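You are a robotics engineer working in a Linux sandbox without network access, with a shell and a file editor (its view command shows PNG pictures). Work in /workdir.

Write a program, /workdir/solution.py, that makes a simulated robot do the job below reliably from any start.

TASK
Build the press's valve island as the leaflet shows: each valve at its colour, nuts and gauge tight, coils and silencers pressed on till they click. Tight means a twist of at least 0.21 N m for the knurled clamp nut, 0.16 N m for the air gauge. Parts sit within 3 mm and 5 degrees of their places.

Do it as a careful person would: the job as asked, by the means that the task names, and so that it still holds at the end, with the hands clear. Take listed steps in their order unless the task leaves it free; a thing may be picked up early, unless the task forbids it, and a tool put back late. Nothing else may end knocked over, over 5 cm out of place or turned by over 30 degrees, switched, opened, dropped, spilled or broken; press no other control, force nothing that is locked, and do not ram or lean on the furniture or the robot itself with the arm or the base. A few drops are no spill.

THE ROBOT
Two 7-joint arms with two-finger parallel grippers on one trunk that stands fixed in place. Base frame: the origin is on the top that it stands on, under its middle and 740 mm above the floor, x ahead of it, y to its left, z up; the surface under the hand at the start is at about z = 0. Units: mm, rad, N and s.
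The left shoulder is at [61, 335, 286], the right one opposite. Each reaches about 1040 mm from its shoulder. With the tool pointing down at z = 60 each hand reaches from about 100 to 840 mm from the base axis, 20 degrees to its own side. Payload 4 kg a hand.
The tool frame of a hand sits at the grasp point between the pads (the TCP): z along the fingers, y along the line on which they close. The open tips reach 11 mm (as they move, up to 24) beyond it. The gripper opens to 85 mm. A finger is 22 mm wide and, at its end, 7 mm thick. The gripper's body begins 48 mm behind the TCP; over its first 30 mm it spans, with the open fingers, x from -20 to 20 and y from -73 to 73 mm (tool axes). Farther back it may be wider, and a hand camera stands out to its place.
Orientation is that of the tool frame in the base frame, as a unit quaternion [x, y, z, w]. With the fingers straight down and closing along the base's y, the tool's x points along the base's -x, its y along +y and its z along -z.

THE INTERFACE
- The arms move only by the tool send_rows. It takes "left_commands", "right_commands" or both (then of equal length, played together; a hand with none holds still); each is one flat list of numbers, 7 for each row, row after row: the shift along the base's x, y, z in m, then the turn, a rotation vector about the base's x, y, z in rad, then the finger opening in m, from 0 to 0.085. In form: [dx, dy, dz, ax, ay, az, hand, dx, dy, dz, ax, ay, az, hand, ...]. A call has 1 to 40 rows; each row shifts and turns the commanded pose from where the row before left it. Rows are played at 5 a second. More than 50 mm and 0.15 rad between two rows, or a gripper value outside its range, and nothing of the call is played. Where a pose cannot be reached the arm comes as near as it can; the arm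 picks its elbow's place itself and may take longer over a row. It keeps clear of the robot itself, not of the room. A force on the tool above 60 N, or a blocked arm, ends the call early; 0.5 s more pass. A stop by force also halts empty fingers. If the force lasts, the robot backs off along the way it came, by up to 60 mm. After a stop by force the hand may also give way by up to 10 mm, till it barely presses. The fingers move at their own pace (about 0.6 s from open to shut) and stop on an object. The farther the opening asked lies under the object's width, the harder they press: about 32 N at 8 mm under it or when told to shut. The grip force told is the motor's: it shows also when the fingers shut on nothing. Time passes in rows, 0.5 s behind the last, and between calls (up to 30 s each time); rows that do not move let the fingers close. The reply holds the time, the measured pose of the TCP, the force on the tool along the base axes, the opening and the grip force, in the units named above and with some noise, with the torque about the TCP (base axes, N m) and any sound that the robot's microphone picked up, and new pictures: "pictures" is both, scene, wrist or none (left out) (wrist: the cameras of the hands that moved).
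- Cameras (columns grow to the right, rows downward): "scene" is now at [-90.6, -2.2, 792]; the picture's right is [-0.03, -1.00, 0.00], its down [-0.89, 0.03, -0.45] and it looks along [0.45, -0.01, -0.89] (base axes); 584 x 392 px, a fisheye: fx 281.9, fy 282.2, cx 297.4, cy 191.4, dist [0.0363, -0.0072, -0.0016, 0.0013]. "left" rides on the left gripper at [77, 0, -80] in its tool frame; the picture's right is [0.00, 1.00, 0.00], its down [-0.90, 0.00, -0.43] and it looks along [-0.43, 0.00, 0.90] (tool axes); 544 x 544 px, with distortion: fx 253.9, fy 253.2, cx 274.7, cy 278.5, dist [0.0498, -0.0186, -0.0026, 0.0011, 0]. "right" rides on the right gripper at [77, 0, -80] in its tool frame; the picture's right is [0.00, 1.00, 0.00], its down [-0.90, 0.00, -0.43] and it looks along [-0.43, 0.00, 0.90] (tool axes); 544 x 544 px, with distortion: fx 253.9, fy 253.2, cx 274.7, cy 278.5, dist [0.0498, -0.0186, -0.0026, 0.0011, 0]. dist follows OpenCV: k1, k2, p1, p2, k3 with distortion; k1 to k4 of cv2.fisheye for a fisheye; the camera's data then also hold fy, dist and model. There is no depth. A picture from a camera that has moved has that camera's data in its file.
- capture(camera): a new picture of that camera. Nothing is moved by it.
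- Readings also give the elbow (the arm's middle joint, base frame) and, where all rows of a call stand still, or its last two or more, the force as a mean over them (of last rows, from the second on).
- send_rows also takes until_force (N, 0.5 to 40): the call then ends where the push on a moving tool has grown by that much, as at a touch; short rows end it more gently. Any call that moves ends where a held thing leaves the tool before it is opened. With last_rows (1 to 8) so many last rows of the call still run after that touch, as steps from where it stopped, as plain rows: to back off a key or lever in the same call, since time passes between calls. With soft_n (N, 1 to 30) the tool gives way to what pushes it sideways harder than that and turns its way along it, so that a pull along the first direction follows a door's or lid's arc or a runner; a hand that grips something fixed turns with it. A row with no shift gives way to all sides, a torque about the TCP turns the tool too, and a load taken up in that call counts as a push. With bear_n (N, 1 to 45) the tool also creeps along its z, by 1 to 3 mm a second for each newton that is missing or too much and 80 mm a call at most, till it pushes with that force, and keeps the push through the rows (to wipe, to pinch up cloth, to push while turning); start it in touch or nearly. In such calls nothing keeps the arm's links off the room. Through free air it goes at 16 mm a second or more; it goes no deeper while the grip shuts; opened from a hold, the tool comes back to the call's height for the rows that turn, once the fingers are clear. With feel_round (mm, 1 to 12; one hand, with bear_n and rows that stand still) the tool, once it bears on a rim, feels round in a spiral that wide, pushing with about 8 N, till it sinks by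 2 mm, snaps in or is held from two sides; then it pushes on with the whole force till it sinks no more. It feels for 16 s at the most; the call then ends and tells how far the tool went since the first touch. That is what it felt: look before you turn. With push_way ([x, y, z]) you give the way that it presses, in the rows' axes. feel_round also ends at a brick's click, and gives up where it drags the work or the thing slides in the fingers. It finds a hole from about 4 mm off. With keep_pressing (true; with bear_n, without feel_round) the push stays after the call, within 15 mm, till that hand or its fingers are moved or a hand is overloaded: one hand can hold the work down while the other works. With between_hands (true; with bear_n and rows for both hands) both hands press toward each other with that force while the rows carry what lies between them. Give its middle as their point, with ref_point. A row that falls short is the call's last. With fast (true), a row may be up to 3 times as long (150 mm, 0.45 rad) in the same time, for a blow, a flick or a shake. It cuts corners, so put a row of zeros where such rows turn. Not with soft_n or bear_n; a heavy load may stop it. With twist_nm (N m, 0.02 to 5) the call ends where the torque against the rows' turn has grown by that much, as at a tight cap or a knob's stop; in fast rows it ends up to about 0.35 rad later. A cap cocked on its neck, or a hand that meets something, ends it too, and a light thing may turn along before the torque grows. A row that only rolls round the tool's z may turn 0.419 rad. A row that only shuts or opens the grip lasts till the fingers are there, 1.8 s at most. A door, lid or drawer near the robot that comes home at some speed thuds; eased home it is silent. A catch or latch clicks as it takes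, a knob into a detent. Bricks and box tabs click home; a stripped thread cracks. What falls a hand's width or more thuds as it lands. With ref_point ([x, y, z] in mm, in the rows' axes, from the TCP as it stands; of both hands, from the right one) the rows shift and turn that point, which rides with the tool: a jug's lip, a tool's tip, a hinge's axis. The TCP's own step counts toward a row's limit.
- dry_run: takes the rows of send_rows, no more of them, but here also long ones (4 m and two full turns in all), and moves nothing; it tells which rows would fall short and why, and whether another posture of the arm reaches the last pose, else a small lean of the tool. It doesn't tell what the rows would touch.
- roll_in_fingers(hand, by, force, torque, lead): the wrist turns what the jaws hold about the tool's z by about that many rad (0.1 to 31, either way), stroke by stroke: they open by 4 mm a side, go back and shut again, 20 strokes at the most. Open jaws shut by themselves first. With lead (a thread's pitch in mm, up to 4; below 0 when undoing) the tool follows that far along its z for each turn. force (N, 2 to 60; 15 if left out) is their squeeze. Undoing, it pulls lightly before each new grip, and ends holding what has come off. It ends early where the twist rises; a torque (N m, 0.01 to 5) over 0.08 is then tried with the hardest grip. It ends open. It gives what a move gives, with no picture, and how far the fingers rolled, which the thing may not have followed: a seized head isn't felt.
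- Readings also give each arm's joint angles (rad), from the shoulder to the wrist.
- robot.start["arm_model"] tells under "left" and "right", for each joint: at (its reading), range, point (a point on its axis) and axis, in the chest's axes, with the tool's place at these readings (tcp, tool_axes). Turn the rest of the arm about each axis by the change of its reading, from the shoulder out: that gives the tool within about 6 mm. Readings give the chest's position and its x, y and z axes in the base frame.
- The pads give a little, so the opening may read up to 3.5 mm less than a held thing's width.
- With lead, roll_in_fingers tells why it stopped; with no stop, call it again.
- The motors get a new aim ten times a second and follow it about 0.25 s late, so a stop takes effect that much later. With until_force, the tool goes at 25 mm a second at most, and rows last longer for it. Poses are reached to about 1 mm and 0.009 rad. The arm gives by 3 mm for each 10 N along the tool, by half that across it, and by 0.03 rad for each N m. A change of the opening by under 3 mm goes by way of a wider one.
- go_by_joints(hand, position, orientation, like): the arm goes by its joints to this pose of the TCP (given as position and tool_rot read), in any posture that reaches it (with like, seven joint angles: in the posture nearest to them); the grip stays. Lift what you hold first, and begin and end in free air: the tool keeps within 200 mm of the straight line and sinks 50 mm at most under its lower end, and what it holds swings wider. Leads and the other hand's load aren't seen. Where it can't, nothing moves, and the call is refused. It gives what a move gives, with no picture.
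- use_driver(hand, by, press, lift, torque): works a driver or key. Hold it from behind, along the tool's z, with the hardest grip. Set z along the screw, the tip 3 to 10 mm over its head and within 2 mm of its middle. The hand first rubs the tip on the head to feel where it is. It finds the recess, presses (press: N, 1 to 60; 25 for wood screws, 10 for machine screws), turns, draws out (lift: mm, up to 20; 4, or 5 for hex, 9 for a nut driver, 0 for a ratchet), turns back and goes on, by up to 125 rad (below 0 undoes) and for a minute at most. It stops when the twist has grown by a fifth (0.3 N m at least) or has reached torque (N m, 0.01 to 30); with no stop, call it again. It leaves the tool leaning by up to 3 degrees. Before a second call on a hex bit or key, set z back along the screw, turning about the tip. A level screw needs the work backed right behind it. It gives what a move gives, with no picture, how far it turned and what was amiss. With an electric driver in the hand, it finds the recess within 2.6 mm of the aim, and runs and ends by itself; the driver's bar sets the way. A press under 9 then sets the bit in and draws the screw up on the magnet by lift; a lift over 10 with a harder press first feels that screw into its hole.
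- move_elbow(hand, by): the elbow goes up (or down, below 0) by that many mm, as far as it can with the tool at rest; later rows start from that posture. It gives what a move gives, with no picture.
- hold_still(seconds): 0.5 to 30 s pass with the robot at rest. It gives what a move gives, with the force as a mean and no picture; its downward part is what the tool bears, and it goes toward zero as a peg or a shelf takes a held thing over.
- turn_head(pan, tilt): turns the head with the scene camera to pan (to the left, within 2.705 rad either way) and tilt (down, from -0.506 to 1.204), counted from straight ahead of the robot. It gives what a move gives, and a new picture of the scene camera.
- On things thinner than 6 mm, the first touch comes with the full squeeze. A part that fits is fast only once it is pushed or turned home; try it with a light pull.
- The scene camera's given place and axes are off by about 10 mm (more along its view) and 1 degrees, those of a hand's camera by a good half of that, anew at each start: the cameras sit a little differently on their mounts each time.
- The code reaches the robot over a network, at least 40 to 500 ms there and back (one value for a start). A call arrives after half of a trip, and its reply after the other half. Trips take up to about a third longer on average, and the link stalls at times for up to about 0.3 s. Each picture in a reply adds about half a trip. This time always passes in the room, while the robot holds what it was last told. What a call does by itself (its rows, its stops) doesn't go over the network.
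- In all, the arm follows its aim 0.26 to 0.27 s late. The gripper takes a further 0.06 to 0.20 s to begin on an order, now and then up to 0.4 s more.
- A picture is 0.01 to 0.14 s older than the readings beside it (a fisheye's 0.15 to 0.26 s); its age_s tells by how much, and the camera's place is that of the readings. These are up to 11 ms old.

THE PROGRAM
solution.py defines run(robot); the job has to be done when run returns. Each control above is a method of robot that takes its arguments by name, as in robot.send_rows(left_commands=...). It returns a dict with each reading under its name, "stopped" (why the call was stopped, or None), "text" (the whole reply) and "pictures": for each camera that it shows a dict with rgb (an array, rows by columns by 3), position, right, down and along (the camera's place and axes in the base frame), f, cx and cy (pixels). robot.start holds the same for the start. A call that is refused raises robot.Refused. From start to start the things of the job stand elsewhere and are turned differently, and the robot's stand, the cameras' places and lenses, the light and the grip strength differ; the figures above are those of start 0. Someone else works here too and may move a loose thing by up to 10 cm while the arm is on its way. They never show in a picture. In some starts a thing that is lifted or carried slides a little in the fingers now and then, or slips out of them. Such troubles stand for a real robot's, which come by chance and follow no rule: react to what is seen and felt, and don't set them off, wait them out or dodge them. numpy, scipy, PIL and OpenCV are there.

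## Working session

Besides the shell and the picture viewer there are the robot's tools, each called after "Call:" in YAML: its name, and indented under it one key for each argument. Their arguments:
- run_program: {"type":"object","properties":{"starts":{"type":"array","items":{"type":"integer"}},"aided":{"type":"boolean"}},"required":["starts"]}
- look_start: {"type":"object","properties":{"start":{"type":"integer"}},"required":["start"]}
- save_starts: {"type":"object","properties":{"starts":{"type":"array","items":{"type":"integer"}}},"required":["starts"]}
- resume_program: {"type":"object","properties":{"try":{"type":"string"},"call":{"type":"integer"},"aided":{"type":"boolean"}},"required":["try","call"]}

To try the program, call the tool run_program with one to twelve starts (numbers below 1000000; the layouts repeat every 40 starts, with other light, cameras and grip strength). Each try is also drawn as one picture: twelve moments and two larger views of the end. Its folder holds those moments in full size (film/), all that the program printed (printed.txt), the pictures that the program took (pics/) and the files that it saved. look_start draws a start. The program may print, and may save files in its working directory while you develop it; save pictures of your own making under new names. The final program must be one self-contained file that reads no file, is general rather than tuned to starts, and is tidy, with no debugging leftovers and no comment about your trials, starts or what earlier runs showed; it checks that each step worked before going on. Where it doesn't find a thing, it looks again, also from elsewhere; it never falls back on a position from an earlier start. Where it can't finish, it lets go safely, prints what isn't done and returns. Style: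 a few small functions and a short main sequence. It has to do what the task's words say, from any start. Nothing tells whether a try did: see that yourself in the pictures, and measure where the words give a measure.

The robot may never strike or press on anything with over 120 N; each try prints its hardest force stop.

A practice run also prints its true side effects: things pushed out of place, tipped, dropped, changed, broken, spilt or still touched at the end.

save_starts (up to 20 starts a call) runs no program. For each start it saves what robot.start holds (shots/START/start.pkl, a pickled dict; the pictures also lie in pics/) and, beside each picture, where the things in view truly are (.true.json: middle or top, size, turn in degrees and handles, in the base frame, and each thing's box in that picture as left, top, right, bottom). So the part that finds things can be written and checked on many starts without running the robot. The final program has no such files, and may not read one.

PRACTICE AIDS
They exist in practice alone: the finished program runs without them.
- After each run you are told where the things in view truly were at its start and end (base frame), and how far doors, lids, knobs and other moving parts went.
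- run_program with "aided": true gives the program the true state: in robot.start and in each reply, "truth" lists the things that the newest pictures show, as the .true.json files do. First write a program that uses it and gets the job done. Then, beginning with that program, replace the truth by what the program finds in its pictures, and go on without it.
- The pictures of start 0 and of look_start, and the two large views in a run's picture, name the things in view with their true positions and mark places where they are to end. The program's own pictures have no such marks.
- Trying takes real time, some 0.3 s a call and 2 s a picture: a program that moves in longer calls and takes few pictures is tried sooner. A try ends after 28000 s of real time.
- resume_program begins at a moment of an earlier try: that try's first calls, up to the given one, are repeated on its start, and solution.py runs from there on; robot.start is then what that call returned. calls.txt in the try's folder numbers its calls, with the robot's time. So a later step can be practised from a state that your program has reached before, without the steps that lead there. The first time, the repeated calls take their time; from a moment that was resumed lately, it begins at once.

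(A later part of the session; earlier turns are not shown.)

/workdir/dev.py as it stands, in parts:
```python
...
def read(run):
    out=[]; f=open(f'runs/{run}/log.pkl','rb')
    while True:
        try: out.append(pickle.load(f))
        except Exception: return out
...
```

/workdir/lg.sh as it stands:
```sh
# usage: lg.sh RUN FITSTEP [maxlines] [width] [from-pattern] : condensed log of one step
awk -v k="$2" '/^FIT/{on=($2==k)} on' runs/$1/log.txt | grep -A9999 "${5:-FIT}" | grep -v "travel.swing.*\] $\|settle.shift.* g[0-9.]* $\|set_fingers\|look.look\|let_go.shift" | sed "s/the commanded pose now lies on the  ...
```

Call:
run_program:
  starts: [80,99,100,103,105,106,107,108,121,129,130,139]

```text
start 80: the program ran to its end; ended at 1686 s after 475 calls; force stops 0; side effects: none; picture: runs/029_start80/film.png
truly, at the start (base frame, mm): throttle plate middle [263.0, 316.0, 6.0], turned -120.0 degrees; blue valve middle [598.0, 169.0, 24.0], turned 31.0 degrees; throttle plate middle [69.0, 162.0, 6.0], turned 31.0 degrees; red valve middle [396.0, 25.0, 24.0], turned -24.0 degrees; throttle plate middle [339.0, 332.0, 6.0], turned 149.0 degrees; green valve middle [338.0, 171.0, 24.0], turned -129.0 degrees; throttle plate middle [239.0, 401.0, 6.0], turned 44.0 degrees; yellow valve middle [413.0, 184.0, 24.0], turned 170.0 degrees; black clamp bar middle [474.0, 216.0, 5.0], turned -92.0 degrees; black coil middle [234.0, -362.0, 16.0], turned 75.0 degrees; black coil middle [251.0, -415.0, 16.0], turned -66.0 degrees; knurled clamp nut middle [447.0, -262.0, 7.0], turned 178.0 degrees; white silencer middle [388.0, -366.0, 24.0], turned 134.0 degrees; knurled clamp nut middle [458.0, -322.0, 7.0], turned 167.0 degrees;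 white silencer middle [304.0, -479.0, 24.0], turned -115.0 degrees; air gauge middle [355.0, -485.0, 28.0], turned -90.0 degrees
truly, at the end (base frame, mm): throttle plate middle [276.0, -80.0, 40.0], turned -90.0 degrees; blue valve middle [275.0, -40.0, 70.0], turned -90.0 degrees; throttle plate middle [275.0, -40.0, 40.0], turned -90.0 degrees; red valve middle [276.0, -80.0, 70.0], turned -90.0 degrees; throttle plate middle [275.0, -120.0, 40.0], turned 90.0 degrees; green valve middle [275.0, -120.0, 70.0], turned -90.0 degrees; throttle plate middle [276.0, -159.0, 40.0], turned -90.0 degrees; yellow valve middle [275.0, -160.0, 70.0], turned -90.0 degrees; black clamp bar middle [261.0, -101.0, 79.0], turned 90.0 degrees; black coil middle [289.0, -40.0, 90.0], turned 150.0 degrees; black coil middle [290.0, -80.0, 90.0], turned 174.0 degrees; black coil middle [289.0, -160.0, 90.0], turned 147.0 degrees; black coil middle [289.0, -120.0, 90.0], turned 174.0 degrees; knurled clamp nut middle [261.0, 0.0, 91.0], turned -93.0 degrees; white silencer middle [250.0, -258.0, 60.0], turned 149.0 degrees; knurled clamp nut middle [261.0, -200.0, 91.0], turned 142.0 degrees
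The valve island is built.
18 fitted ['0:#56 it slipped out of the fingers', '3:#128 it has been moved', '11:#326 the arm stopped on its way', '14:#377 it slipped out of the fingers', '15:#413 no hand can get there']
sim 1686 s, real 1433 s, cpu 82 s, calls 475

start 99: the program ran to its end; ended at 1584 s after 414 calls; force stops 0; side effects: none; picture: runs/029_start99/film.png
truly, at the start (base frame, mm): throttle plate middle [362.0, 148.0, 6.0], turned -137.0 degrees; throttle plate middle [345.0, 290.0, 6.0], turned -69.0 degrees; red valve middle [343.0, 376.0, 24.0], turned 35.0 degrees; throttle plate middle [68.0, 612.0, 6.0], turned 77.0 degrees; green valve middle [99.0, 681.0, 24.0], turned -169.0 degrees; throttle plate middle [200.0, 688.0, 6.0], turned -92.0 degrees; yellow valve middle [305.0, 524.0, 24.0], turned -125.0 degrees; black clamp bar middle [441.0, 531.0, 5.0], turned 63.0 degrees; black coil middle [193.0, -83.0, 16.0], turned -15.0 degrees; black coil middle [100.0, -173.0, 16.0], turned -116.0 degrees; black coil middle [214.0, -203.0, 16.0], turned 74.0 degrees; black coil middle [230.0, -286.0, 16.0], turned 58.0 degrees; knurled clamp nut middle [381.0, 9.0, 7.0], turned -177.0 degrees; white silencer middle [341.0, 80.0, 24.0], turned -109.0 degrees; knurled clamp nut middle [457.0, -109.0, 7.0], turned 90.0 degrees; white silencer middle [342.0, -134.0, 24.0], turned 138.0 degrees
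truly, at the end (base frame, mm): blue valve middle [225.0, 260.0, 70.0], turned -90.0 degrees; red valve middle [225.0, 220.0, 70.0], turned -91.0 degrees; throttle plate middle [225.0, 140.0, 40.0], turned -91.0 degrees; green valve middle [225.0, 180.0, 70.0], turned -90.0 degrees; yellow valve middle [225.0, 140.0, 70.0], turned -91.0 degrees; black clamp bar middle [211.0, 201.0, 79.0], turned -90.0 degrees; black coil middle [239.0, 260.0, 90.0], turned -14.0 degrees; black coil middle [239.0, 140.0, 90.0], turned -101.0 degrees; black coil middle [239.0, 220.0, 90.0], turned 74.0 degrees; black coil middle [239.0, 180.0, 90.0], turned 88.0 degrees; knurled clamp nut middle [211.0, 100.0, 91.0], turned -163.0 degrees; white silencer middle [200.0, 42.0, 60.0], turned -124.0 degrees; knurled clamp nut middle [211.0, 300.0, 91.0], turned 172.0 degrees; white silencer middle [250.0, 42.0, 60.0], turned 167.0 degrees; air gauge middle [225.0, 355.0, 54.0], turned -53.0 degrees
The valve island is built.
18 fitted ['5:#150 no hand can get there']
sim 1584 s, real 1292 s, cpu 73 s, calls 414

start 100: the program ran to its end; ended at 1388 s after 394 calls; force stops 0; side effects: none; picture: runs/029_start100/film.png
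truly, at the start (base frame, mm): throttle plate middle [384.0, 389.0, 6.0], turned -91.0 degrees; blue valve middle [312.0, 451.0, 24.0], turned 169.0 degrees; throttle plate middle [430.0, 312.0, 6.0], turned -2.0 degrees; red valve middle [244.0, 413.0, 24.0], turned 136.0 degrees; throttle plate middle [114.0, 620.0, 6.0], turned 153.0 degrees; green valve middle [169.0, 552.0, 24.0], turned 8.0 degrees; throttle plate middle [368.0, 609.0, 6.0], turned -18.0 degrees; yellow valve middle [322.0, 531.0, 24.0], turned -92.0 degrees; black clamp bar middle [558.0, 434.0, 5.0], turned 12.0 degrees; black coil middle [146.0, -26.0, 16.0], turned 32.0 degrees; black coil middle [177.0, -155.0, 16.0], turned 19.0 degrees; black coil middle [283.0, -190.0, 16.0], turned 43.0 degrees; black coil middle [204.0, -262.0, 16.0], turned -23.0 degrees; knurled clamp nut middle [300.0, -102.0, 7.0], turned 110.0 degrees; white silencer middle [433.0, 23.0, 24.0], turned 150.0 degrees; knurled clamp nut middle [455.0, -179.0, 7.0], turned -31.0 degrees
truly, at the end (base frame, mm): blue valve middle [276.0, 210.0, 70.0], turned -90.0 degrees; red valve middle [275.0, 170.0, 70.0], turned -90.0 degrees; green valve middle [275.0, 131.0, 70.0], turned -90.0 degrees; throttle plate middle [275.0, 90.0, 40.0], turned -90.0 degrees; yellow valve middle [275.0, 90.0, 70.0], turned -90.0 degrees; black clamp bar middle [261.0, 150.0, 79.0], turned -90.0 degrees; black coil middle [290.0, 210.0, 90.0], turned 32.0 degrees; black coil middle [289.0, 91.0, 90.0], turned 79.0 degrees; black coil middle [289.0, 170.0, 90.0], turned 133.0 degrees; black coil middle [289.0, 131.0, 90.0], turned -9.0 degrees; knurled clamp nut middle [261.0, 250.0, 91.0], turned -177.0 degrees; white silencer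 middle [300.0, -8.0, 60.0], turned 150.0 degrees; knurled clamp nut middle [261.0, 50.0, 91.0], turned -45.0 degrees; white silencer middle [250.0, -8.0, 60.0], turned -77.0 degrees; air gauge middle [275.0, 305.0, 54.0], turned -39.0 degrees
The valve island is built.
18 fitted []
sim 1388 s, real 1270 s, cpu 70 s, calls 394

start 103: the program ran to its end; ended at 1549 s after 456 calls; force stops 0; side effects: none; picture: runs/029_start103/film.png
truly, at the start (base frame, mm): throttle plate middle [413.0, 102.0, 6.0], turned 27.0 degrees; blue valve middle [337.0, 456.0, 24.0], turned -116.0 degrees; throttle plate middle [511.0, 47.0, 6.0], turned 53.0 degrees; red valve middle [411.0, 283.0, 24.0], turned 114.0 degrees; throttle plate middle [172.0, 361.0, 6.0], turned 58.0 degrees; green valve middle [407.0, 559.0, 24.0], turned 46.0 degrees; throttle plate middle [158.0, 255.0, 6.0], turned -62.0 degrees; yellow valve middle [321.0, 371.0, 24.0], turned -60.0 degrees; black clamp bar middle [564.0, 406.0, 5.0], turned -37.0 degrees; black coil middle [416.0, -141.0, 16.0], turned 152.0 degrees; black coil middle [279.0, -259.0, 16.0], turned 143.0 degrees; black coil middle [279.0, -314.0, 16.0], turned -79.0 degrees; black coil middle [158.0, -397.0, 16.0], turned -59.0 degrees; knurled clamp nut middle [446.0, -18.0, 7.0], turned -89.0 degrees; white silencer middle [386.0, -52.0, 24.0], turned -12.0 degrees; knurled clamp nut middle [461.0, -303.0, 7.0], turned 74.0 degrees
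truly, at the end (base frame, mm): blue valve middle [274.0, 110.0, 70.0], turned -91.0 degrees; throttle plate middle [275.0, -10.0, 40.0], turned 90.0 degrees; red valve middle [275.0, 71.0, 70.0], turned -90.0 degrees; green valve middle [275.0, 30.0, 70.0], turned -90.0 degrees; yellow valve middle [275.0, -11.0, 70.0], turned -90.0 degrees; black clamp bar middle [262.0, 49.0, 79.0], turned -90.0 degrees; black coil middle [288.0, 110.0, 90.0], turned 152.0 degrees; black coil middle [289.0, 71.0, 90.0], turned -158.0 degrees; black coil middle [289.0, 30.0, 90.0], turned 12.0 degrees; black coil middle [289.0, -11.0, 90.0], turned -179.0 degrees; knurled clamp nut middle [261.0, 150.0, 91.0], turned -114.0 degrees; white silencer middle [300.0, -108.0, 60.0], turned -26.0 degrees; knurled clamp nut middle [261.0, -50.0, 91.0], turned 47.0 degrees; white silencer middle [250.0, -108.0, 60.0], turned -105.0 degrees; air gauge middle [275.0, 205.0, 54.0], turned 47.0 degrees
The valve island is built.
18 fitted ['2:#99 no hand can get there', '3:#130 it has been moved', '9:#259 no hand can get there', '9:#262 no hand can get there']
sim 1549 s, real 1372 s, cpu 89 s, calls 456

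start 105: the program ran to its end; ended at 1567 s after 446 calls; force stops 0; side effects: none; picture: runs/029_start105/film.png
truly, at the start (base frame, mm): throttle plate middle [550.0, 471.0, 6.0], turned -76.0 degrees; blue valve middle [277.0, 491.0, 24.0], turned -88.0 degrees; red valve middle [319.0, 426.0, 24.0], turned 58.0 degrees; throttle plate middle [275.0, 583.0, 6.0], turned 109.0 degrees; green valve middle [359.0, 713.0, 24.0], turned -158.0 degrees; yellow valve middle [424.0, 490.0, 24.0], turned -19.0 degrees; black clamp bar middle [414.0, 266.0, 5.0], turned 111.0 degrees; black coil middle [241.0, -130.0, 16.0], turned -64.0 degrees; black coil middle [110.0, -82.0, 16.0], turned 111.0 degrees; black coil middle [181.0, -120.0, 16.0], turned -91.0 degrees; black coil middle [109.0, -243.0, 16.0], turned -168.0 degrees; knurled clamp nut middle [395.0, -4.0, 7.0], turned -156.0 degrees; white silencer middle [383.0, -123.0, 24.0], turned 159.0 degrees; knurled clamp nut middle [491.0, -192.0, 7.0], turned -46.0 degrees; white silencer middle [326.0, -173.0, 24.0], turned 145.0 degrees; air gauge middle [316.0, -276.0, 18.0], turned -116.0 degrees
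truly, at the end (base frame, mm): throttle plate middle [274.0, 130.0, 40.0], turned -90.0 degrees; blue valve middle [276.0, 210.0, 70.0], turned -90.0 degrees; throttle plate middle [275.0, 171.0, 40.0], turned 90.0 degrees; red valve middle [275.0, 171.0, 70.0], turned -90.0 degrees; throttle plate middle [276.0, 210.0, 40.0], turned 90.0 degrees; green valve middle [275.0, 130.0, 70.0], turned -90.0 degrees; throttle plate middle [276.0, 90.0, 40.0], turned 90.0 degrees; yellow valve middle [275.0, 90.0, 70.0], turned -90.0 degrees; black clamp bar middle [262.0, 149.0, 79.0], turned 90.0 degrees; black coil middle [290.0, 210.0, 90.0], turned 72.0 degrees; black coil middle [289.0, 130.0, 90.0], turned 96.0 degrees; black coil middle [289.0, 171.0, 90.0], turned -166.0 degrees; black coil middle [289.0, 90.0, 90.0], turned 102.0 degrees; knurled clamp nut middle [261.0, 50.0, 91.0], turned -171.0 degrees; white silencer middle [250.0, -8.0, 60.0], turned 129.0 degrees; knurled clamp nut middle [261.0, 250.0, 91.0], turned 21.0 degrees
The valve island is built.
18 fitted ['0:#66 it does not sit right', '4:#151 no hand can get there', '14:#360 no hand can get there', '14:#375 no hand can get there']
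sim 1566 s, real 1348 s, cpu 81 s, calls 446

start 106: the program ran to its end; ended at 2018 s after 483 calls; force stops 0; side effects: none; picture: runs/029_start106/film.png
truly, at the start (base frame, mm): throttle plate middle [455.0, 51.0, 6.0], turned 0.0 degrees; blue valve middle [560.0, 344.0, 24.0], turned -124.0 degrees; throttle plate middle [178.0, 406.0, 6.0], turned -167.0 degrees; red valve middle [412.0, 182.0, 24.0], turned -104.0 degrees; throttle plate middle [296.0, 259.0, 6.0], turned -11.0 degrees; green valve middle [435.0, 385.0, 24.0], turned -82.0 degrees; throttle plate middle [218.0, 267.0, 6.0], turned 41.0 degrees; yellow valve middle [405.0, 270.0, 24.0], turned 49.0 degrees; black clamp bar middle [495.0, 263.0, 5.0], turned -89.0 degrees; black coil middle [161.0, -233.0, 16.0], turned 63.0 degrees; black coil middle [288.0, -369.0, 16.0], turned 174.0 degrees; black coil middle [161.0, -375.0, 16.0], turned 139.0 degrees; knurled clamp nut middle [557.0, -272.0, 7.0], turned -38.0 degrees; white silencer middle [386.0, -227.0, 24.0], turned 28.0 degrees; knurled clamp nut middle [435.0, -256.0, 7.0], turned -123.0 degrees; white silencer middle [285.0, -296.0, 24.0], turned 155.0 degrees
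truly, at the end (base frame, mm): blue valve middle [275.0, 10.0, 70.0], turned -90.0 degrees; throttle plate middle [276.0, -110.0, 40.0], turned 90.0 degrees; red valve middle [275.0, -30.0, 70.0], turned -90.0 degrees; green valve middle [275.0, -70.0, 70.0], turned -90.0 degrees; throttle plate middle [275.0, -70.0, 40.0], turned 90.0 degrees; yellow valve middle [276.0, -110.0, 70.0], turned -90.0 degrees; black clamp bar middle [261.0, -50.0, 79.0], turned -90.0 degrees; black coil middle [289.0, 10.0, 90.0], turned 108.0 degrees; black coil middle [289.0, -30.0, 90.0], turned 114.0 degrees; black coil middle [289.0, -70.0, 90.0], turned 63.0 degrees; black coil middle [290.0, -110.0, 90.0], turned 171.0 degrees; knurled clamp nut middle [261.0, 50.0, 91.0], turned -22.0 degrees; white silencer middle [250.0, -208.0, 60.0], turned 88.0 degrees; knurled clamp nut middle [261.0, -150.0, 91.0], turned -171.0 degrees; white silencer middle [300.0, -208.0, 60.0], turned -174.0 degrees; air gauge middle [275.0, 105.0, 54.0], turned 45.0 degrees
The valve island is built.
18 fitted ['4:#128 no hand can get there', '11:#302 it has been moved', '11:#309 there is none to be seen', '11:#346 it does not sit right', '11:#356 it does not sit right', '11:#369 it does not sit right']
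sim 2018 s, real 1725 s, cpu 88 s, calls 483

start 107: the program ran to its end; ended at 1722 s after 544 calls; force stops 0; side effects: none; picture: runs/029_start107/film.png
truly, at the start (base frame, mm): throttle plate middle [165.0, 308.0, 6.0], turned -150.0 degrees; blue valve middle [439.0, 440.0, 24.0], turned -70.0 degrees; throttle plate middle [459.0, 163.0, 6.0], turned 9.0 degrees; red valve middle [393.0, 298.0, 24.0], turned -33.0 degrees; throttle plate middle [266.0, 569.0, 6.0], turned -114.0 degrees; green valve middle [203.0, 488.0, 24.0], turned -54.0 degrees; yellow valve middle [334.0, 419.0, 24.0], turned -111.0 degrees; black clamp bar middle [574.0, 388.0, 5.0], turned 135.0 degrees; black coil middle [121.0, -59.0, 16.0], turned -48.0 degrees; black coil middle [171.0, -249.0, 16.0], turned -116.0 degrees; black coil middle [268.0, -211.0, 16.0], turned -132.0 degrees; black coil middle [241.0, -434.0, 16.0], turned -74.0 degrees; knurled clamp nut middle [414.0, -160.0, 7.0], turned 58.0 degrees; white silencer middle [215.0, -245.0, 24.0], turned -77.0 degrees; knurled clamp nut middle [479.0, -285.0, 7.0], turned -90.0 degrees; white silencer middle [302.0, -268.0, 8.0], turned -85.0 degrees
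truly, at the end (base frame, mm): throttle plate middle [275.0, 30.0, 40.0], turned -90.0 degrees; blue valve middle [276.0, 111.0, 70.0], turned -90.0 degrees; throttle plate middle [275.0, 111.0, 40.0], turned 90.0 degrees; red valve middle [275.0, 70.0, 70.0], turned -91.0 degrees; throttle plate middle [275.0, 70.0, 40.0], turned 90.0 degrees; green valve middle [275.0, 30.0, 70.0], turned -91.0 degrees; throttle plate middle [274.0, -10.0, 40.0], turned 90.0 degrees; yellow valve middle [276.0, -10.0, 70.0], turned -90.0 degrees; black clamp bar middle [261.0, 50.0, 79.0], turned 90.0 degrees; black coil middle [290.0, 111.0, 90.0], turned -18.0 degrees; black coil middle [290.0, -10.0, 90.0], turned -58.0 degrees; black coil middle [289.0, 70.0, 90.0], turned -117.0 degrees; black coil middle [289.0, 30.0, 90.0], turned 0.0 degrees; knurled clamp nut middle [261.0, 150.0, 91.0], turned 45.0 degrees; white silencer middle [300.0, -108.0, 60.0], turned -107.0 degrees; knurled clamp nut middle [261.0, -50.0, 91.0], turned -26.0 degrees
The valve island is built.
18 fitted ['1:#83 no hand can get there', '1:#99 it slipped out of the fingers', '1:#111 no hand can get there', '2:#148 no hand can get there', '4:#208 no hand can get there', '4:#211 it slipped out of the fingers', '11:#395 it does not sit right', '17:#512 no hand can get there']
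sim 1722 s, real 1478 s, cpu 94 s, calls 544

start 108: the program ran to its end; ended at 1707 s after 485 calls; force stops 0; side effects: none; picture: runs/029_start108/film.png
truly, at the start (base frame, mm): throttle plate middle [390.0, 53.0, 6.0], turned -69.0 degrees; blue valve middle [324.0, 415.0, 24.0], turned 56.0 degrees; throttle plate middle [177.0, 267.0, 6.0], turned -12.0 degrees; red valve middle [425.0, 197.0, 24.0], turned 96.0 degrees; throttle plate middle [358.0, 176.0, 6.0], turned 7.0 degrees; green valve middle [410.0, 426.0, 24.0], turned -99.0 degrees; throttle plate middle [269.0, 316.0, 6.0], turned 61.0 degrees; yellow valve middle [362.0, 314.0, 24.0], turned -5.0 degrees; black clamp bar middle [570.0, 451.0, 5.0], turned 39.0 degrees; black coil middle [192.0, -214.0, 16.0], turned -171.0 degrees; black coil middle [272.0, -209.0, 16.0], turned -65.0 degrees; black coil middle [249.0, -363.0, 16.0], turned 55.0 degrees; black coil middle [201.0, -414.0, 16.0], turned -79.0 degrees; knurled clamp nut middle [468.0, -268.0, 7.0], turned -98.0 degrees; white silencer middle [444.0, -136.0, 24.0], turned -156.0 degrees; knurled clamp nut middle [439.0, -215.0, 7.0], turned 179.0 degrees
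truly, at the end (base frame, mm): throttle plate middle [275.0, 30.0, 40.0], turned -90.0 degrees; blue valve middle [275.0, 110.0, 70.0], turned -90.0 degrees; throttle plate middle [274.0, 70.0, 40.0], turned -89.0 degrees; red valve middle [274.0, 70.0, 70.0], turned -89.0 degrees; throttle plate middle [275.0, -10.0, 40.0], turned 89.0 degrees; green valve middle [275.0, 30.0, 70.0], turned -89.0 degrees; yellow valve middle [275.0, -10.0, 70.0], turned -91.0 degrees; black clamp bar middle [261.0, 50.0, 79.0], turned 90.0 degrees; black coil middle [289.0, 110.0, 90.0], turned -171.0 degrees; black coil middle [289.0, -10.0, 90.0], turned 13.0 degrees; black coil middle [288.0, 70.0, 90.0], turned -65.0 degrees; black coil middle [289.0, 30.0, 90.0], turned 160.0 degrees; knurled clamp nut middle [261.0, -50.0, 91.0], turned -37.0 degrees; white silencer middle [300.0, -108.0, 60.0], turned -141.0 degrees; knurled clamp nut middle [261.0, 150.0, 91.0], turned 127.0 degrees; white silencer middle [250.0, -108.0, 60.0], turned -60.0 degrees
The valve island is built.
18 fitted ['0:#74 it does not sit right', '1:#95 no hand can get there', '5:#184 no hand can get there', '6:#219 it slipped out of the fingers', '9:#285 it has been moved', '9:#288 there is none to be seen', '13:#395 it slipped out of the fingers']
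sim 1707 s, real 1437 s, cpu 85 s, calls 485

start 121: the program ran to its end; ended at 1381 s after 393 calls; force stops 0; side effects: none; picture: runs/029_start121/film.png
truly, at the start (base frame, mm): throttle plate middle [390.0, -24.0, 6.0], turned -60.0 degrees; blue valve middle [287.0, 355.0, 24.0], turned 155.0 degrees; throttle plate middle [443.0, 137.0, 6.0], turned -111.0 degrees; red valve middle [415.0, 276.0, 24.0], turned -87.0 degrees; throttle plate middle [115.0, 148.0, 6.0], turned -65.0 degrees; green valve middle [287.0, 494.0, 24.0], turned 54.0 degrees; throttle plate middle [388.0, 460.0, 6.0], turned 146.0 degrees; yellow valve middle [379.0, 391.0, 24.0], turned -102.0 degrees; black clamp bar middle [577.0, 353.0, 5.0], turned 29.0 degrees; black coil middle [380.0, -84.0, 16.0], turned 158.0 degrees; black coil middle [230.0, -214.0, 16.0], turned -138.0 degrees; black coil middle [403.0, -202.0, 16.0], turned 33.0 degrees; black coil middle [204.0, -393.0, 16.0], turned 77.0 degrees; knurled clamp nut middle [491.0, -153.0, 7.0], turned 71.0 degrees; white silencer middle [468.0, -12.0, 24.0], turned 31.0 degrees; knurled clamp nut middle [460.0, -237.0, 7.0], turned -108.0 degrees
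truly, at the end (base frame, mm): throttle plate middle [275.0, 29.0, 40.0], turned -90.0 degrees; blue valve middle [275.0, 110.0, 70.0], turned -90.0 degrees; throttle plate middle [276.0, 70.0, 40.0], turned -90.0 degrees; red valve middle [275.0, 70.0, 70.0], turned -91.0 degrees; throttle plate middle [274.0, 110.0, 40.0], turned -90.0 degrees; green valve middle [275.0, 29.0, 70.0], turned -90.0 degrees; throttle plate middle [275.0, -11.0, 40.0], turned 90.0 degrees; yellow valve middle [275.0, -11.0, 70.0], turned -90.0 degrees; black clamp bar middle [262.0, 49.0, 79.0], turned -90.0 degrees; black coil middle [289.0, 110.0, 90.0], turned 158.0 degrees; black coil middle [289.0, 29.0, 90.0], turned -93.0 degrees; black coil middle [289.0, 69.0, 90.0], turned 126.0 degrees; black coil middle [289.0, -11.0, 90.0], turned 18.0 degrees; knurled clamp nut middle [261.0, 150.0, 91.0], turned 177.0 degrees; white silencer middle [300.0, -108.0, 60.0], turned 1.0 degrees; knurled clamp nut middle [261.0, -50.0, 91.0], turned -133.0 degrees
The valve island is built.
18 fitted ['11:#289 it does not sit right']
sim 1381 s, real 1229 s, cpu 70 s, calls 393

start 129: the program ran to its end; ended at 1848 s after 575 calls; force stops 0; side effects: none; picture: runs/029_start129/film.png
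truly, at the start (base frame, mm): throttle plate middle [98.0, -169.0, 6.0], turned 13.0 degrees; blue valve middle [259.0, 157.0, 24.0], turned 35.0 degrees; throttle plate middle [350.0, -93.0, 6.0], turned -88.0 degrees; red valve middle [261.0, 51.0, 24.0], turned -134.0 degrees; throttle plate middle [78.0, 152.0, 6.0], turned 69.0 degrees; green valve middle [136.0, 279.0, 24.0], turned 166.0 degrees; throttle plate middle [61.0, 70.0, 6.0], turned -91.0 degrees; yellow valve middle [353.0, 147.0, 24.0], turned -81.0 degrees; black clamp bar middle [465.0, 210.0, 5.0], turned 113.0 degrees; black coil middle [96.0, -587.0, 16.0], turned -175.0 degrees; black coil middle [328.0, -675.0, 16.0], turned 150.0 degrees; knurled clamp nut middle [384.0, -362.0, 7.0], turned 8.0 degrees; white silencer middle [272.0, -447.0, 8.0], turned -54.0 degrees; knurled clamp nut middle [368.0, -481.0, 7.0], turned 27.0 degrees; white silencer middle [272.0, -499.0, 24.0], turned 135.0 degrees; air gauge middle [305.0, -585.0, 28.0], turned -90.0 degrees
truly, at the end (base frame, mm): throttle plate middle [226.0, -179.0, 40.0], turned 90.0 degrees; blue valve middle [225.0, -140.0, 70.0], turned -91.0 degrees; throttle plate middle [226.0, -140.0, 40.0], turned -90.0 degrees; red valve middle [224.0, -180.0, 70.0], turned -90.0 degrees; throttle plate middle [225.0, -220.0, 40.0], turned 90.0 degrees; green valve middle [225.0, -220.0, 70.0], turned -90.0 degrees; throttle plate middle [226.0, -260.0, 40.0], turned 90.0 degrees; yellow valve middle [226.0, -260.0, 70.0], turned -90.0 degrees; black clamp bar middle [211.0, -200.0, 79.0], turned 90.0 degrees; black coil middle [238.0, -180.0, 90.0], turned -56.0 degrees; black coil middle [239.0, -220.0, 90.0], turned 86.0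 degrees; black coil middle [240.0, -260.0, 90.0], turned -68.0 degrees; black coil middle [239.0, -140.0, 90.0], turned -45.0 degrees; knurled clamp nut middle [211.0, -300.0, 91.0], turned -23.0 degrees; white silencer middle [200.0, -358.0, 60.0], turned 1.0 degrees; knurled clamp nut middle [211.0, -100.0, 91.0], turned 41.0 degrees
The valve island is built.
18 fitted ['2:#103 no hand can get there', '4:#166 no hand can get there', '7:#242 the robot refused: it found no way there', '7:#247 the hand does not get there', '7:#262 no hand can get there', '11:#382 it does not sit right', '13:#432 it has been moved', '17:#535 no hand can get there']
sim 1848 s, real 1520 s, cpu 92 s, calls 572

start 130: the program ran to its end; ended at 1906 s after 490 calls; force stops 0; side effects: none; picture: runs/029_start130/film.png
truly, at the start (base frame, mm): throttle plate middle [368.0, -87.0, 6.0], turned -115.0 degrees; blue valve middle [301.0, 220.0, 24.0], turned -41.0 degrees; throttle plate middle [173.0, 69.0, 6.0], turned -90.0 degrees; red valve middle [279.0, 53.0, 24.0], turned 14.0 degrees; throttle plate middle [299.0, 328.0, 6.0], turned 129.0 degrees; green valve middle [401.0, 254.0, 24.0], turned -14.0 degrees; throttle plate middle [331.0, 141.0, 6.0], turned 90.0 degrees; yellow valve middle [195.0, 160.0, 24.0], turned -77.0 degrees; black clamp bar middle [497.0, 236.0, 5.0], turned -117.0 degrees; black coil middle [118.0, -274.0, 16.0], turned 67.0 degrees; black coil middle [228.0, -519.0, 16.0], turned -79.0 degrees; black coil middle [19.0, -515.0, 16.0], turned 40.0 degrees; black coil middle [56.0, -648.0, 16.0], turned 103.0 degrees; knurled clamp nut middle [357.0, -373.0, 7.0], turned -154.0 degrees; white silencer middle [315.0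, -280.0, 24.0], turned -120.0 degrees; knurled clamp nut middle [470.0, -451.0, 7.0], turned 22.0 degrees
truly, at the end (base frame, mm): blue valve middle [225.0, -140.0, 70.0], turned -91.0 degrees; throttle plate middle [225.0, -140.0, 40.0], turned -90.0 degrees; red valve middle [225.0, -180.0, 70.0], turned -90.0 degrees; throttle plate middle [225.0, -261.0, 40.0], turned 90.0 degrees; green valve middle [226.0, -220.0, 70.0], turned -90.0 degrees; yellow valve middle [225.0, -260.0, 70.0], turned -90.0 degrees; black clamp bar middle [212.0, -201.0, 79.0], turned 90.0 degrees; black coil middle [239.0, -260.0, 90.0], turned -53.0 degrees; black coil middle [239.0, -180.0, 90.0], turned 11.0 degrees; black coil middle [240.0, -220.0, 90.0], turned -171.0 degrees; black coil middle [239.0, -140.0, 90.0], turned 104.0 degrees; knurled clamp nut middle [211.0, -300.0, 91.0], turned -135.0 degrees; white silencer middle [250.0, -358.0, 60.0], turned -135.0 degrees; knurled clamp nut middle [211.0, -100.0, 91.0], turned 54.0 degrees; white silencer middle [200.0, -358.0, 60.0], turned 76.0 degrees; air gauge middle [225.0, -45.0, 54.0], turned 117.0 degrees
The valve island is built.
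18 fitted ['4:#123 the hand met something', '9:#231 it slipped out of the fingers', '11:#301 it does not sit right', '11:#328 it does not sit right', '15:#406 the robot refused: it found no way there', '16:#436 it slipped out of the fingers', '16:#444 it does not sit right']
sim 1906 s, real 1525 s, cpu 85 s, calls 486

start 139: the program ran to its end; ended at 1973 s after 605 calls; force stops 0; side effects: none; picture: runs/029_start139/film.png
truly, at the start (base frame, mm): throttle plate middle [362.0, 148.0, 6.0], turned -137.0 degrees; throttle plate middle [345.0, 290.0, 6.0], turned -69.0 degrees; red valve middle [343.0, 376.0, 24.0], turned 35.0 degrees; throttle plate middle [68.0, 612.0, 6.0], turned 77.0 degrees; green valve middle [100.0, 681.0, 24.0], turned -169.0 degrees; throttle plate middle [200.0, 688.0, 6.0], turned -92.0 degrees; yellow valve middle [305.0, 524.0, 24.0], turned -125.0 degrees; black clamp bar middle [441.0, 531.0, 5.0], turned 63.0 degrees; black coil middle [193.0, -83.0, 16.0], turned -15.0 degrees; black coil middle [100.0, -173.0, 16.0], turned -116.0 degrees; black coil middle [213.0, -203.0, 16.0], turned 74.0 degrees; black coil middle [230.0, -286.0, 16.0], turned 58.0 degrees; knurled clamp nut middle [381.0, 9.0, 7.0], turned -177.0 degrees; white silencer middle [341.0, 80.0, 24.0], turned -109.0 degrees; knurled clamp nut middle [457.0, -110.0, 7.0], turned 90.0 degrees; white silencer middle [342.0, -134.0, 24.0], turned 138.0 degrees
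truly, at the end (base frame, mm): blue valve middle [225.0, 260.0, 70.0], turned -90.0 degrees; red valve middle [225.0, 220.0, 70.0], turned -90.0 degrees; green valve middle [226.0, 181.0, 70.0], turned -90.0 degrees; yellow valve middle [225.0, 139.0, 70.0], turned -90.0 degrees; black clamp bar middle [211.0, 200.0, 79.0], turned -90.0 degrees; black coil middle [239.0, 260.0, 90.0], turned -14.0 degrees; black coil middle [239.0, 139.0, 90.0], turned -32.0 degrees; black coil middle [239.0, 220.0, 90.0], turned 74.0 degrees; black coil middle [240.0, 180.0, 90.0], turned 89.0 degrees; knurled clamp nut middle [211.0, 100.0, 91.0], turned 122.0 degrees; white silencer middle [200.0, 42.0, 60.0], turned -154.0 degrees; knurled clamp nut middle [211.0, 300.0, 91.0], turned 163.0 degrees; white silencer middle [250.0, 42.0, 60.0], turned 137.0 degrees; air gauge middle [225.0, 355.0, 54.0], turned -53.0 degrees
The valve island is built.
18 fitted ['4:#142 it slipped out of the fingers', '5:#182 no hand can get there', '5:#205 it slipped out of the fingers', '5:#218 no hand can get there', '11:#364 it slipped out of the fingers', '11:#374 it has been moved', '11:#385 it is the other way up', '11:#395 no hand can get there', '11:#432 it does not sit right', '15:#514 no hand can get there', '15:#526 no hand can get there', '15:#541 it slipped out of the fingers']
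sim 1973 s, real 1580 s, cpu 100 s, calls 605
```

```bash
cd /workdir; ls runs/029_start80/film; grep -B6 -A6 "arm stopped on its way" runs/029_start80/log.txt | cut -c1-230; echo; grep -B8 -A4 "hand met something" runs/029_start130/log.txt | cut -c1-230
```

```text
00_0s.png
01_41s.png
02_95s.png
03_141s.png
04_212s.png
05_383s.png
06_479s.png
07_667s.png
08_956s.png
09_1264s.png
10_1480s.png
11_1686s.png
   #323 1243s r open.set_fingers n3  (261.7 -199.9 111.9 y-172 t-0) F[0, 0, 1] g38.2 
   #324 1244s r rise.shift n2  (261.8 -199.9 150.0 y-172 t-0) F[0, 0, 0] g38.2 
   #325 1246s r look.look n2  (261.6 -199.7 149.9 y-172 t-0) F[0, -1, 0] g38.2  PIC
 onseat [0.0, 0.0, -0.1]
FIT 12 clamp nut call 325 t 1246
   #326 1256s r travel.swing n0  (238.0 -213.8 118.8 y88 t-32) F[0, -2, 2] g38.2 q[1.2, 0.6, 0.6, 2.1, -0.1, 1.1, 0.9] ked (hand on something outside); the commanded pose is now the measured one['stops so far: 1']
TROUBLE Blocked the arm stopped on its way
   #327 1260s r travel.swing n0  (344.9 -418.0 212.1 y52 t-16) F[1, -1, 1] g38.2 q[-0.2, 0.3, 0.0, 1.9, 0.1, 1.2, 1.1] ['stops so far: 1']
   #328 1264s r travel.swing n0  (175.7 -650.0 339.8 y19 t-0) F[0, 0, 0] g38.2 q[-1.2, 0.1, 0.1, 1.7, -0.0, 1.4, 1.6] ['stops so far: 1']
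   #329 1268s l travel.swing n0  (434.1 367.0 243.7 y-92 t-0) F[0, 0, 0] g38.2 q[-0.1, 0.2, -0.0, 1.8, 0.0, 1.1, 1.7] ['stops so far: 1']
   #330 1272s l travel.swing n0  (260.9 -0.0 149.4 y-165 t-0) F[0, 0, 0] g38.2 q[1.0, 0.4, -0.0, 1.9, 0.0, 0.8, 1.8] ['stops so far: 1']
   #331 1274s l settle.shift n8 until=5 (261.8 0.4 111.6 y-165 t-0) F[0, 1, 0] g38.2 ['stops so far: 1']
   #332 1276s l settle.shift n1 until=5 (260.4 -0.5 110.3 y-165 t-0) F[0, 0, 0] g38.2 ['stops so far: 1']

 onseat [0.0, 0.0, 0.6]
FIT 4 throttle plate call 120 t 465
 plan throttle plate (299.3 328.0 0.1 y129 t0) q1.00 left w 56 (300.8 326.1 24.5 y-51 t-15)
   #121 470s l travel.swing n0  (300.5 326.6 147.4 y-51 t-15) F[0, 0, 0] g66.6 q[0.2, 0.2, -0.0, 2.2, 0.2, 0.9, 0.5] 
   #122 471s l look.look n2  (300.7 326.2 147.3 y-51 t-15) F[0, 0, 0] g66.6  PIC
 seen blueV 300,220 t0 q0.96; plate 299,327 t0 q1.00
 plan throttle plate (299.2 328.0 0.1 y129 t0) q1.00 left w 56 (300.7 326.1 24.5 y-51 t-15)
   #123 479s l settle.shift n25 until=5 (300.4 326.4 26.8 y-51 t-15) F[0, 0, 1] g66.6 the commanded pose now lies on the row's line, as far along as the tool got
TROUBLE Blocked the hand met something
   #124 480s l rise.shift n5  (300.4 325.8 146.8 y-51 t-15) F[1, 0, 1] g66.6 
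 plan throttle plate (299.2 328.0 0.1 y129 t0) q1.00 right w 56 (302.1 324.4 30.7 y-51 t-30)
   #125 484s l travel.swing n0  (313.4 501.7 232.7 y-34 t-8) F[0, 0, 0] g66.6 q[-0.5, 0.2, 0.0, 2.0, 0.1, 1.1, 1.0] 
   #126 487s l travel.swing n0  (176.1 649.6 340.5 y-20 t-0) F[0, 1, 0] g66.6 q[-1.2, 0.1, 0.1, 1.7, -0.0, 1.4, 1.6] 
```

```bash
cd /workdir; sh lg.sh 029_start106 11 70 190 "#32[0-9]"
```

```text
 held (261.0 -150.3 124.5 y-30 t0) q1.00 in hand [0.5, -0.0, 20.6]
   #325 1046s l push_home.shift n13 until=4 (261.2 -149.4 118.8 y-105 t-0) F[1, 0, 0] g27.5 TOUCH
 held (261.1 -150.0 91.2 y-30 t0) q0.95 in hand [0.5, -0.0, 20.6]
   #327 1093s l screw_home.screw n0 by=10.0  (261.1 -149.9 117.2 y-138 t-1) F[0, 1, 0] g41.6 ['fingers rolled: 10.001', 'strokes: 5']
   #329 1140s l screw_home.screw n0 by=10.0  (260.9 -149.9 116.7 y-171 t-0) F[-1, 0, 0] g41.6 ['fingers rolled: 10.001', 'strokes: 5']
   #331 1188s l screw_home.screw n0 by=10.0  (261.9 -150.1 112.2 y156 t-0) F[0, -1, 0] g41.6 ['fingers rolled: 10.001', 'strokes: 5']
   #333 1248s l screw_home.screw n0 by=10.0  (260.9 -149.5 112.2 y123 t-1) F[1, 0, -1] g41.6 ['fingers rolled: 10.001', 'strokes: 6']
   #335 1308s l screw_home.screw n0 by=10.0  (261.2 -149.6 110.9 y-166 t-0) F[0, 0, 0] g41.9  torque asked for['fingers rolled: 4.869', 'strokes: 7']
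   #337 1310s l rise.shift n2  (262.3 -149.5 150.2 y-166 t-0) F[0, 0, 0] g37.9 
 onseat [0.0, 0.0, -0.4]
```

```bash
cd /workdir; python3 - <<'P'
from rv import *
np.set_printoptions(precision=2)
for l in read('029_start80'):
    if l['call']!='fit' and 303<=l['n']<=327:
        r=l['r']; print(l['n'],l['call'][:8],l['stack'][-2:],np.array(r['right_position']).round(),np.array(r['right_joint angles']),np.array(r['right_elbow']).round(), np.round(l['kw'].get('like',0),2), np.round(l['kw'].get('position',0)))
        if l['n']==326: print(r['text'][:1500])
P
grep -l "arm stopped on its way" runs/*/log.txt; grep -c "hand on something\|on something outside" runs/02[6-9]*/log.txt | grep -v ":0"
```

```text
303 go_by_jo ['travel', 'swing'] [ 457. -322.  150.] [-0.01  0.41 -0.03  1.91  0.02  0.82  2.58] [ 226. -335.  674.] [ 0.02  0.41 -0.    1.91  0.    0.82  2.6 ] [ 457. -322.  149.]
304 send_row ['look', 'look'] [ 457. -322.  150.] [-0.01  0.41 -0.04  1.91  0.02  0.82  2.58] [ 226. -338.  675.] 0 0
305 send_row ['settle', 'shift'] [ 458. -322.   27.] [-0.01  0.66 -0.02  2.02  0.02  0.46  2.59] [ 318. -338.  619.] 0 0
306 send_row ['look', 'look'] [ 458. -322.   27.] [-0.01  0.66 -0.02  2.02  0.02  0.46  2.59] [ 318. -338.  619.] 0 0
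307 send_row ['settle', 'shift'] [ 457. -322.   27.] [ 0.01  0.66 -0.01  2.01  0.03  0.47  2.57] [ 320. -334.  619.] 0 0
308 send_row ['grip', 'set_fingers'] [ 457. -322.   28.] [ 0.01  0.66 -0.01  2.01  0.03  0.47  2.57] [ 320. -334.  619.] 0 0
309 send_row ['rise', 'shift'] [ 456. -324.  152.] [-0.02  0.41 -0.05  1.9   0.03  0.84  2.57] [ 231. -341.  672.] 0 0
310 go_by_jo ['travel', 'swing'] [ 260. -200.  152.] [ 0.52  0.1  -0.06  2.36  0.01  0.69  2.04] [  99. -316.  708.] [ 0.58  0.1  -0.    2.36 -0.    0.68  2.04] [ 260. -200.  152.]
311 send_row ['look', 'look'] [ 260. -200.  152.] [ 0.52  0.1  -0.06  2.36  0.01  0.69  2.04] [  99. -316.  708.] 0 0
312 send_row ['settle', 'shift'] [ 260. -201.  128.] [ 0.52  0.16 -0.06  2.4   0.02  0.58  2.02] [ 121. -302.  700.] 0 0
313 send_row ['settle', 'shift'] [ 261. -199.  129.] [ 0.51  0.16 -0.06  2.4   0.01  0.58  2.04] [ 120. -302.  701.] 0 0
314 send_row ['settle', 'shift'] [ 260. -200.  128.] [ 0.53  0.16 -0.06  2.41  0.03  0.57  2.02] [ 118. -302.  700.] 0 0
315 send_row ['settle', 'shift'] [ 261. -199.  128.] [ 0.52  0.16 -0.06  2.41  0.01  0.57  2.02] [ 118. -302.  700.] 0 0
316 send_row ['push_home', 'shift'] [ 260. -200.  119.] [ 0.52  0.19 -0.06  2.42  0.02  0.52  2.02] [ 133. -296.  700.] 0 0
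317 send_row ['look', 'look'] [ 260. -200.  119.] [ 0.52  0.19 -0.06  2.42  0.02  0.53  2.02] [ 133. -296.  700.] 0 0
318 roll_in_ ['screw_home', 'screw'] [ 261. -200.  117.] [ 0.9   0.2   0.38  2.44 -0.14  0.53 -1.52] [ 116. -268.  699.] 0 0
319 roll_in_ ['screw_home', 'screw'] [ 261. -200.  114.] [ 1.59  0.39  1.3   2.46 -0.63  0.66 -1.49] [  68. -162.  672.] 0 0
320 send_row ['settle', 'shift'] [ 260. -200.  115.] [ 1.58  0.39  1.3   2.46 -0.62  0.67 -1.48] [  68. -167.  673.] 0 0
321 roll_in_ ['screw_home', 'screw'] [ 261. -200.  113.] [ 1.64  0.56  1.51  2.46 -0.81  0.82 -1.79] [  55. -102.  640.] 0 0
322 roll_in_ ['screw_home', 'screw'] [ 262. -200.  112.] [ 1.63  0.89  1.8   2.46 -0.97  1.18 -2.21] [ 53.   0. 544.] 0 0
323 send_row ['open', 'set_fingers'] [ 262. -200.  112.] [ 1.63  0.89  1.8   2.46 -0.97  1.18 -2.21] [ 53.   0. 544.] 0 0
324 send_row ['rise', 'shift'] [ 262. -200.  150.] [ 1.72  0.84  1.94  2.4  -0.83  1.25 -2.3 ] [ 30. -14. 559.] 0 0
325 send_row ['look', 'look'] [ 262. -200.  150.] [ 1.72  0.84  1.93  2.4  -0.83  1.25 -2.3 ] [ 30. -14. 559.] 0 0
326 go_by_jo ['travel', 'swing'] [ 238. -214.  119.] [ 1.18  0.55  0.55  2.11 -0.07  1.07  0.91] [ 152. -128.  642.] [ 1.02  0.39 -0.    1.95 -0.    0.81  2.38] [261.  -0. 149.]
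t: 1255.8
left_position: [176.2, 649.9, 340.0]
left_tool_rot: [0.986, -0.169, 0.0, -0.001]
left_force: [0.2, 0.2, 0.0]
left_torque: [0.0, 0.01, 0.01]
left_finger_gap: 38.2
left_grip_force: 0.1
left_joint angles: [-1.141, 0.07, 0.094, 1.681, -0.007, 1.389, 1.574]
left_elbow: [71.5, 360.6, 706.3]
right_position: [238.0, -213.8, 118.8]
right_tool_rot: [0.712, 0.647, -0.261, 0.08]
right_force: [0.3, -1.8, 1.9]
right_torque: [-0.03, -0.07, -0.04]
right_finger_gap: 38.2
right_grip_force: 0.3
right_joint angles: [1.175, 0.553, 0.553, 2.112, -0.073, 1.066, 0.909]
right_elbow: [151.6, -128.0, 641.5]
chest position: [0.1, 0.2, 285.7]
chest axes: [[1.0, 0.0001, 0.0], [-0.0001, 1.0, 0.0], [0.0, 0.0, 1.0]]
head pan, tilt: [0.0, 1.148]
stops so far: 1
stopped (right hand): the arm was blocked (hand on something outside); the commanded pose is now the measured one
327 go_by_jo ['travel', 'swing'] [ 345. -418.  212.] [-0.21  0.29  0.03  1.89  0.07  1.23  1.09] [ 176. -359.  684.] [-0.22  0.29 -0.    1.89  0.08  1.23  1.08] [ 344. -418.  212.]
runs/019_start22/log.txt
runs/019_start28/log.txt
runs/022_start62/log.txt
runs/029_start80/log.txt
runs/029_start80/log.txt:1
```

```bash
cd /workdir; sh lg.sh 029_start106 12 60 200
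```

```text
FIT 12 clamp nut call 338 t 1311
   #343 1347s l screw_home.screw n0 by=10.0  (261.2 50.2 111.9 y-163 t-0) F[0, 0, 0] g41.5 it turns too hard, or the strokes slip, at about 0.20 N m['fingers rolled: 2.653', 'strokes: 4']
   #345 1349s l rise.shift n2  (261.3 49.7 150.3 y-163 t-0) F[-1, 0, -1] g38.1 
 onseat [0.0, 0.0, 1.0]
TROUBLE Failed it does not sit right
   #350 1408s l screw_home.screw n0 by=10.0  (261.2 50.1 114.3 y162 t-1) F[0, 1, 0] g42.0 ['fingers rolled: 10.001', 'strokes: 5']
   #352 1464s l screw_home.screw n0 by=7.991812830857088  (260.9 50.4 113.9 y-114 t-1) F[0, 0, 0] g42.0 ['fingers rolled: 7.994', 'strokes: 6']
   #355 1467s l rise.shift n2  (261.0 49.1 149.5 y-114 t-0) F[0, 1, 0] g38.1 
 onseat [0.0, 0.0, 0.8]
TROUBLE Failed it does not sit right
   #361 1501s l screw_home.screw n0 by=-6.283185307179586 force=15 torqu=0.8999999999999999 lead=-1.25 (260.9 49.6 113.3 y60 t-1) F[0, 0, 1] g42.4 ['fingers rolled: -6.283', 'strokes: 3']
   #362 1546s l screw_home.screw n0 by=10.0  (261.5 50.1 112.5 y-152 t-0) F[1, 0, 0] g41.7 ['fingers rolled: 10.001', 'strokes: 4']
   #363 1600s l screw_home.screw n0 by=10.0  (261.2 50.0 115.4 y176 t-0) F[-1, 0, 0] g41.7 ['fingers rolled: 10.001', 'strokes: 5']
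   #365 1655s l screw_home.screw n0 by=5.780937905269477  (261.0 50.3 112.5 y-153 t-1) F[1, 0, -1] g42.1 ['fingers rolled: 5.777', 'strokes: 6']
   #368 1658s l rise.shift n2  (261.4 49.8 150.0 y-153 t-0) F[-1, -1, 0] g37.8 
 onseat [0.0, 0.0, -0.4]
TROUBLE Failed it does not sit right
   #375 1733s l screw_home.screw n0 by=10.0  (261.4 50.4 113.8 y-143 t-1) F[2, 0, 0] g42.6 ['fingers rolled: 7.191', 'strokes: 8']
   #377 1783s l screw_home.screw n0 by=8.286487777671413  (261.3 49.9 109.1 y140 t-0) F[1, 0, 0] g41.2  torque asked for['fingers rolled: 7.592', 'strokes: 5']
   #379 1785s l rise.shift n2  (261.7 49.8 150.2 y140 t-0) F[1, -1, 0] g38.4 
 onseat [0.0, 0.0, -0.6]
FIT 12 coil call 380 t 1786
 plan coil (159.7 -232.8 0.0 y0 t0) q1.00 left w 22 (159.7 -232.8 28.8 y135 t-0)
 seen coil 288,-369 t0 q1.00; coil 160,-233 t0 q0.99
 plan coil (160.8 -233.9 0.0 y0 t0) q0.99 left w 22 (160.8 -233.9 28.8 y135 t-0)
 exam (160.8 -233.6 0.0 y0 t0) q0.83 moved [-0.1, 0.3, 0.0]
   #389 1808s l rise.shift n5  (161.9 -234.4 154.6 y135 t-0) F[0, 0, -1] g21.3 
 held (289.3 9.5 124.9 y45 t0) q0.96 in hand [0.5, -0.0, 13.3]
   #394 1819s l push_home.shift n19 until=4 (289.5 9.7 103.2 y-180 t-0) F[0, 0, -2] g21.3 TOUCH['heard: snap']
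   #396 1822s l rise.shift n2  (289.6 10.9 150.8 y-180 t-0) F[0, -1, 0] g31.9 
 onseat [0.0, 0.0, -0.8]
```

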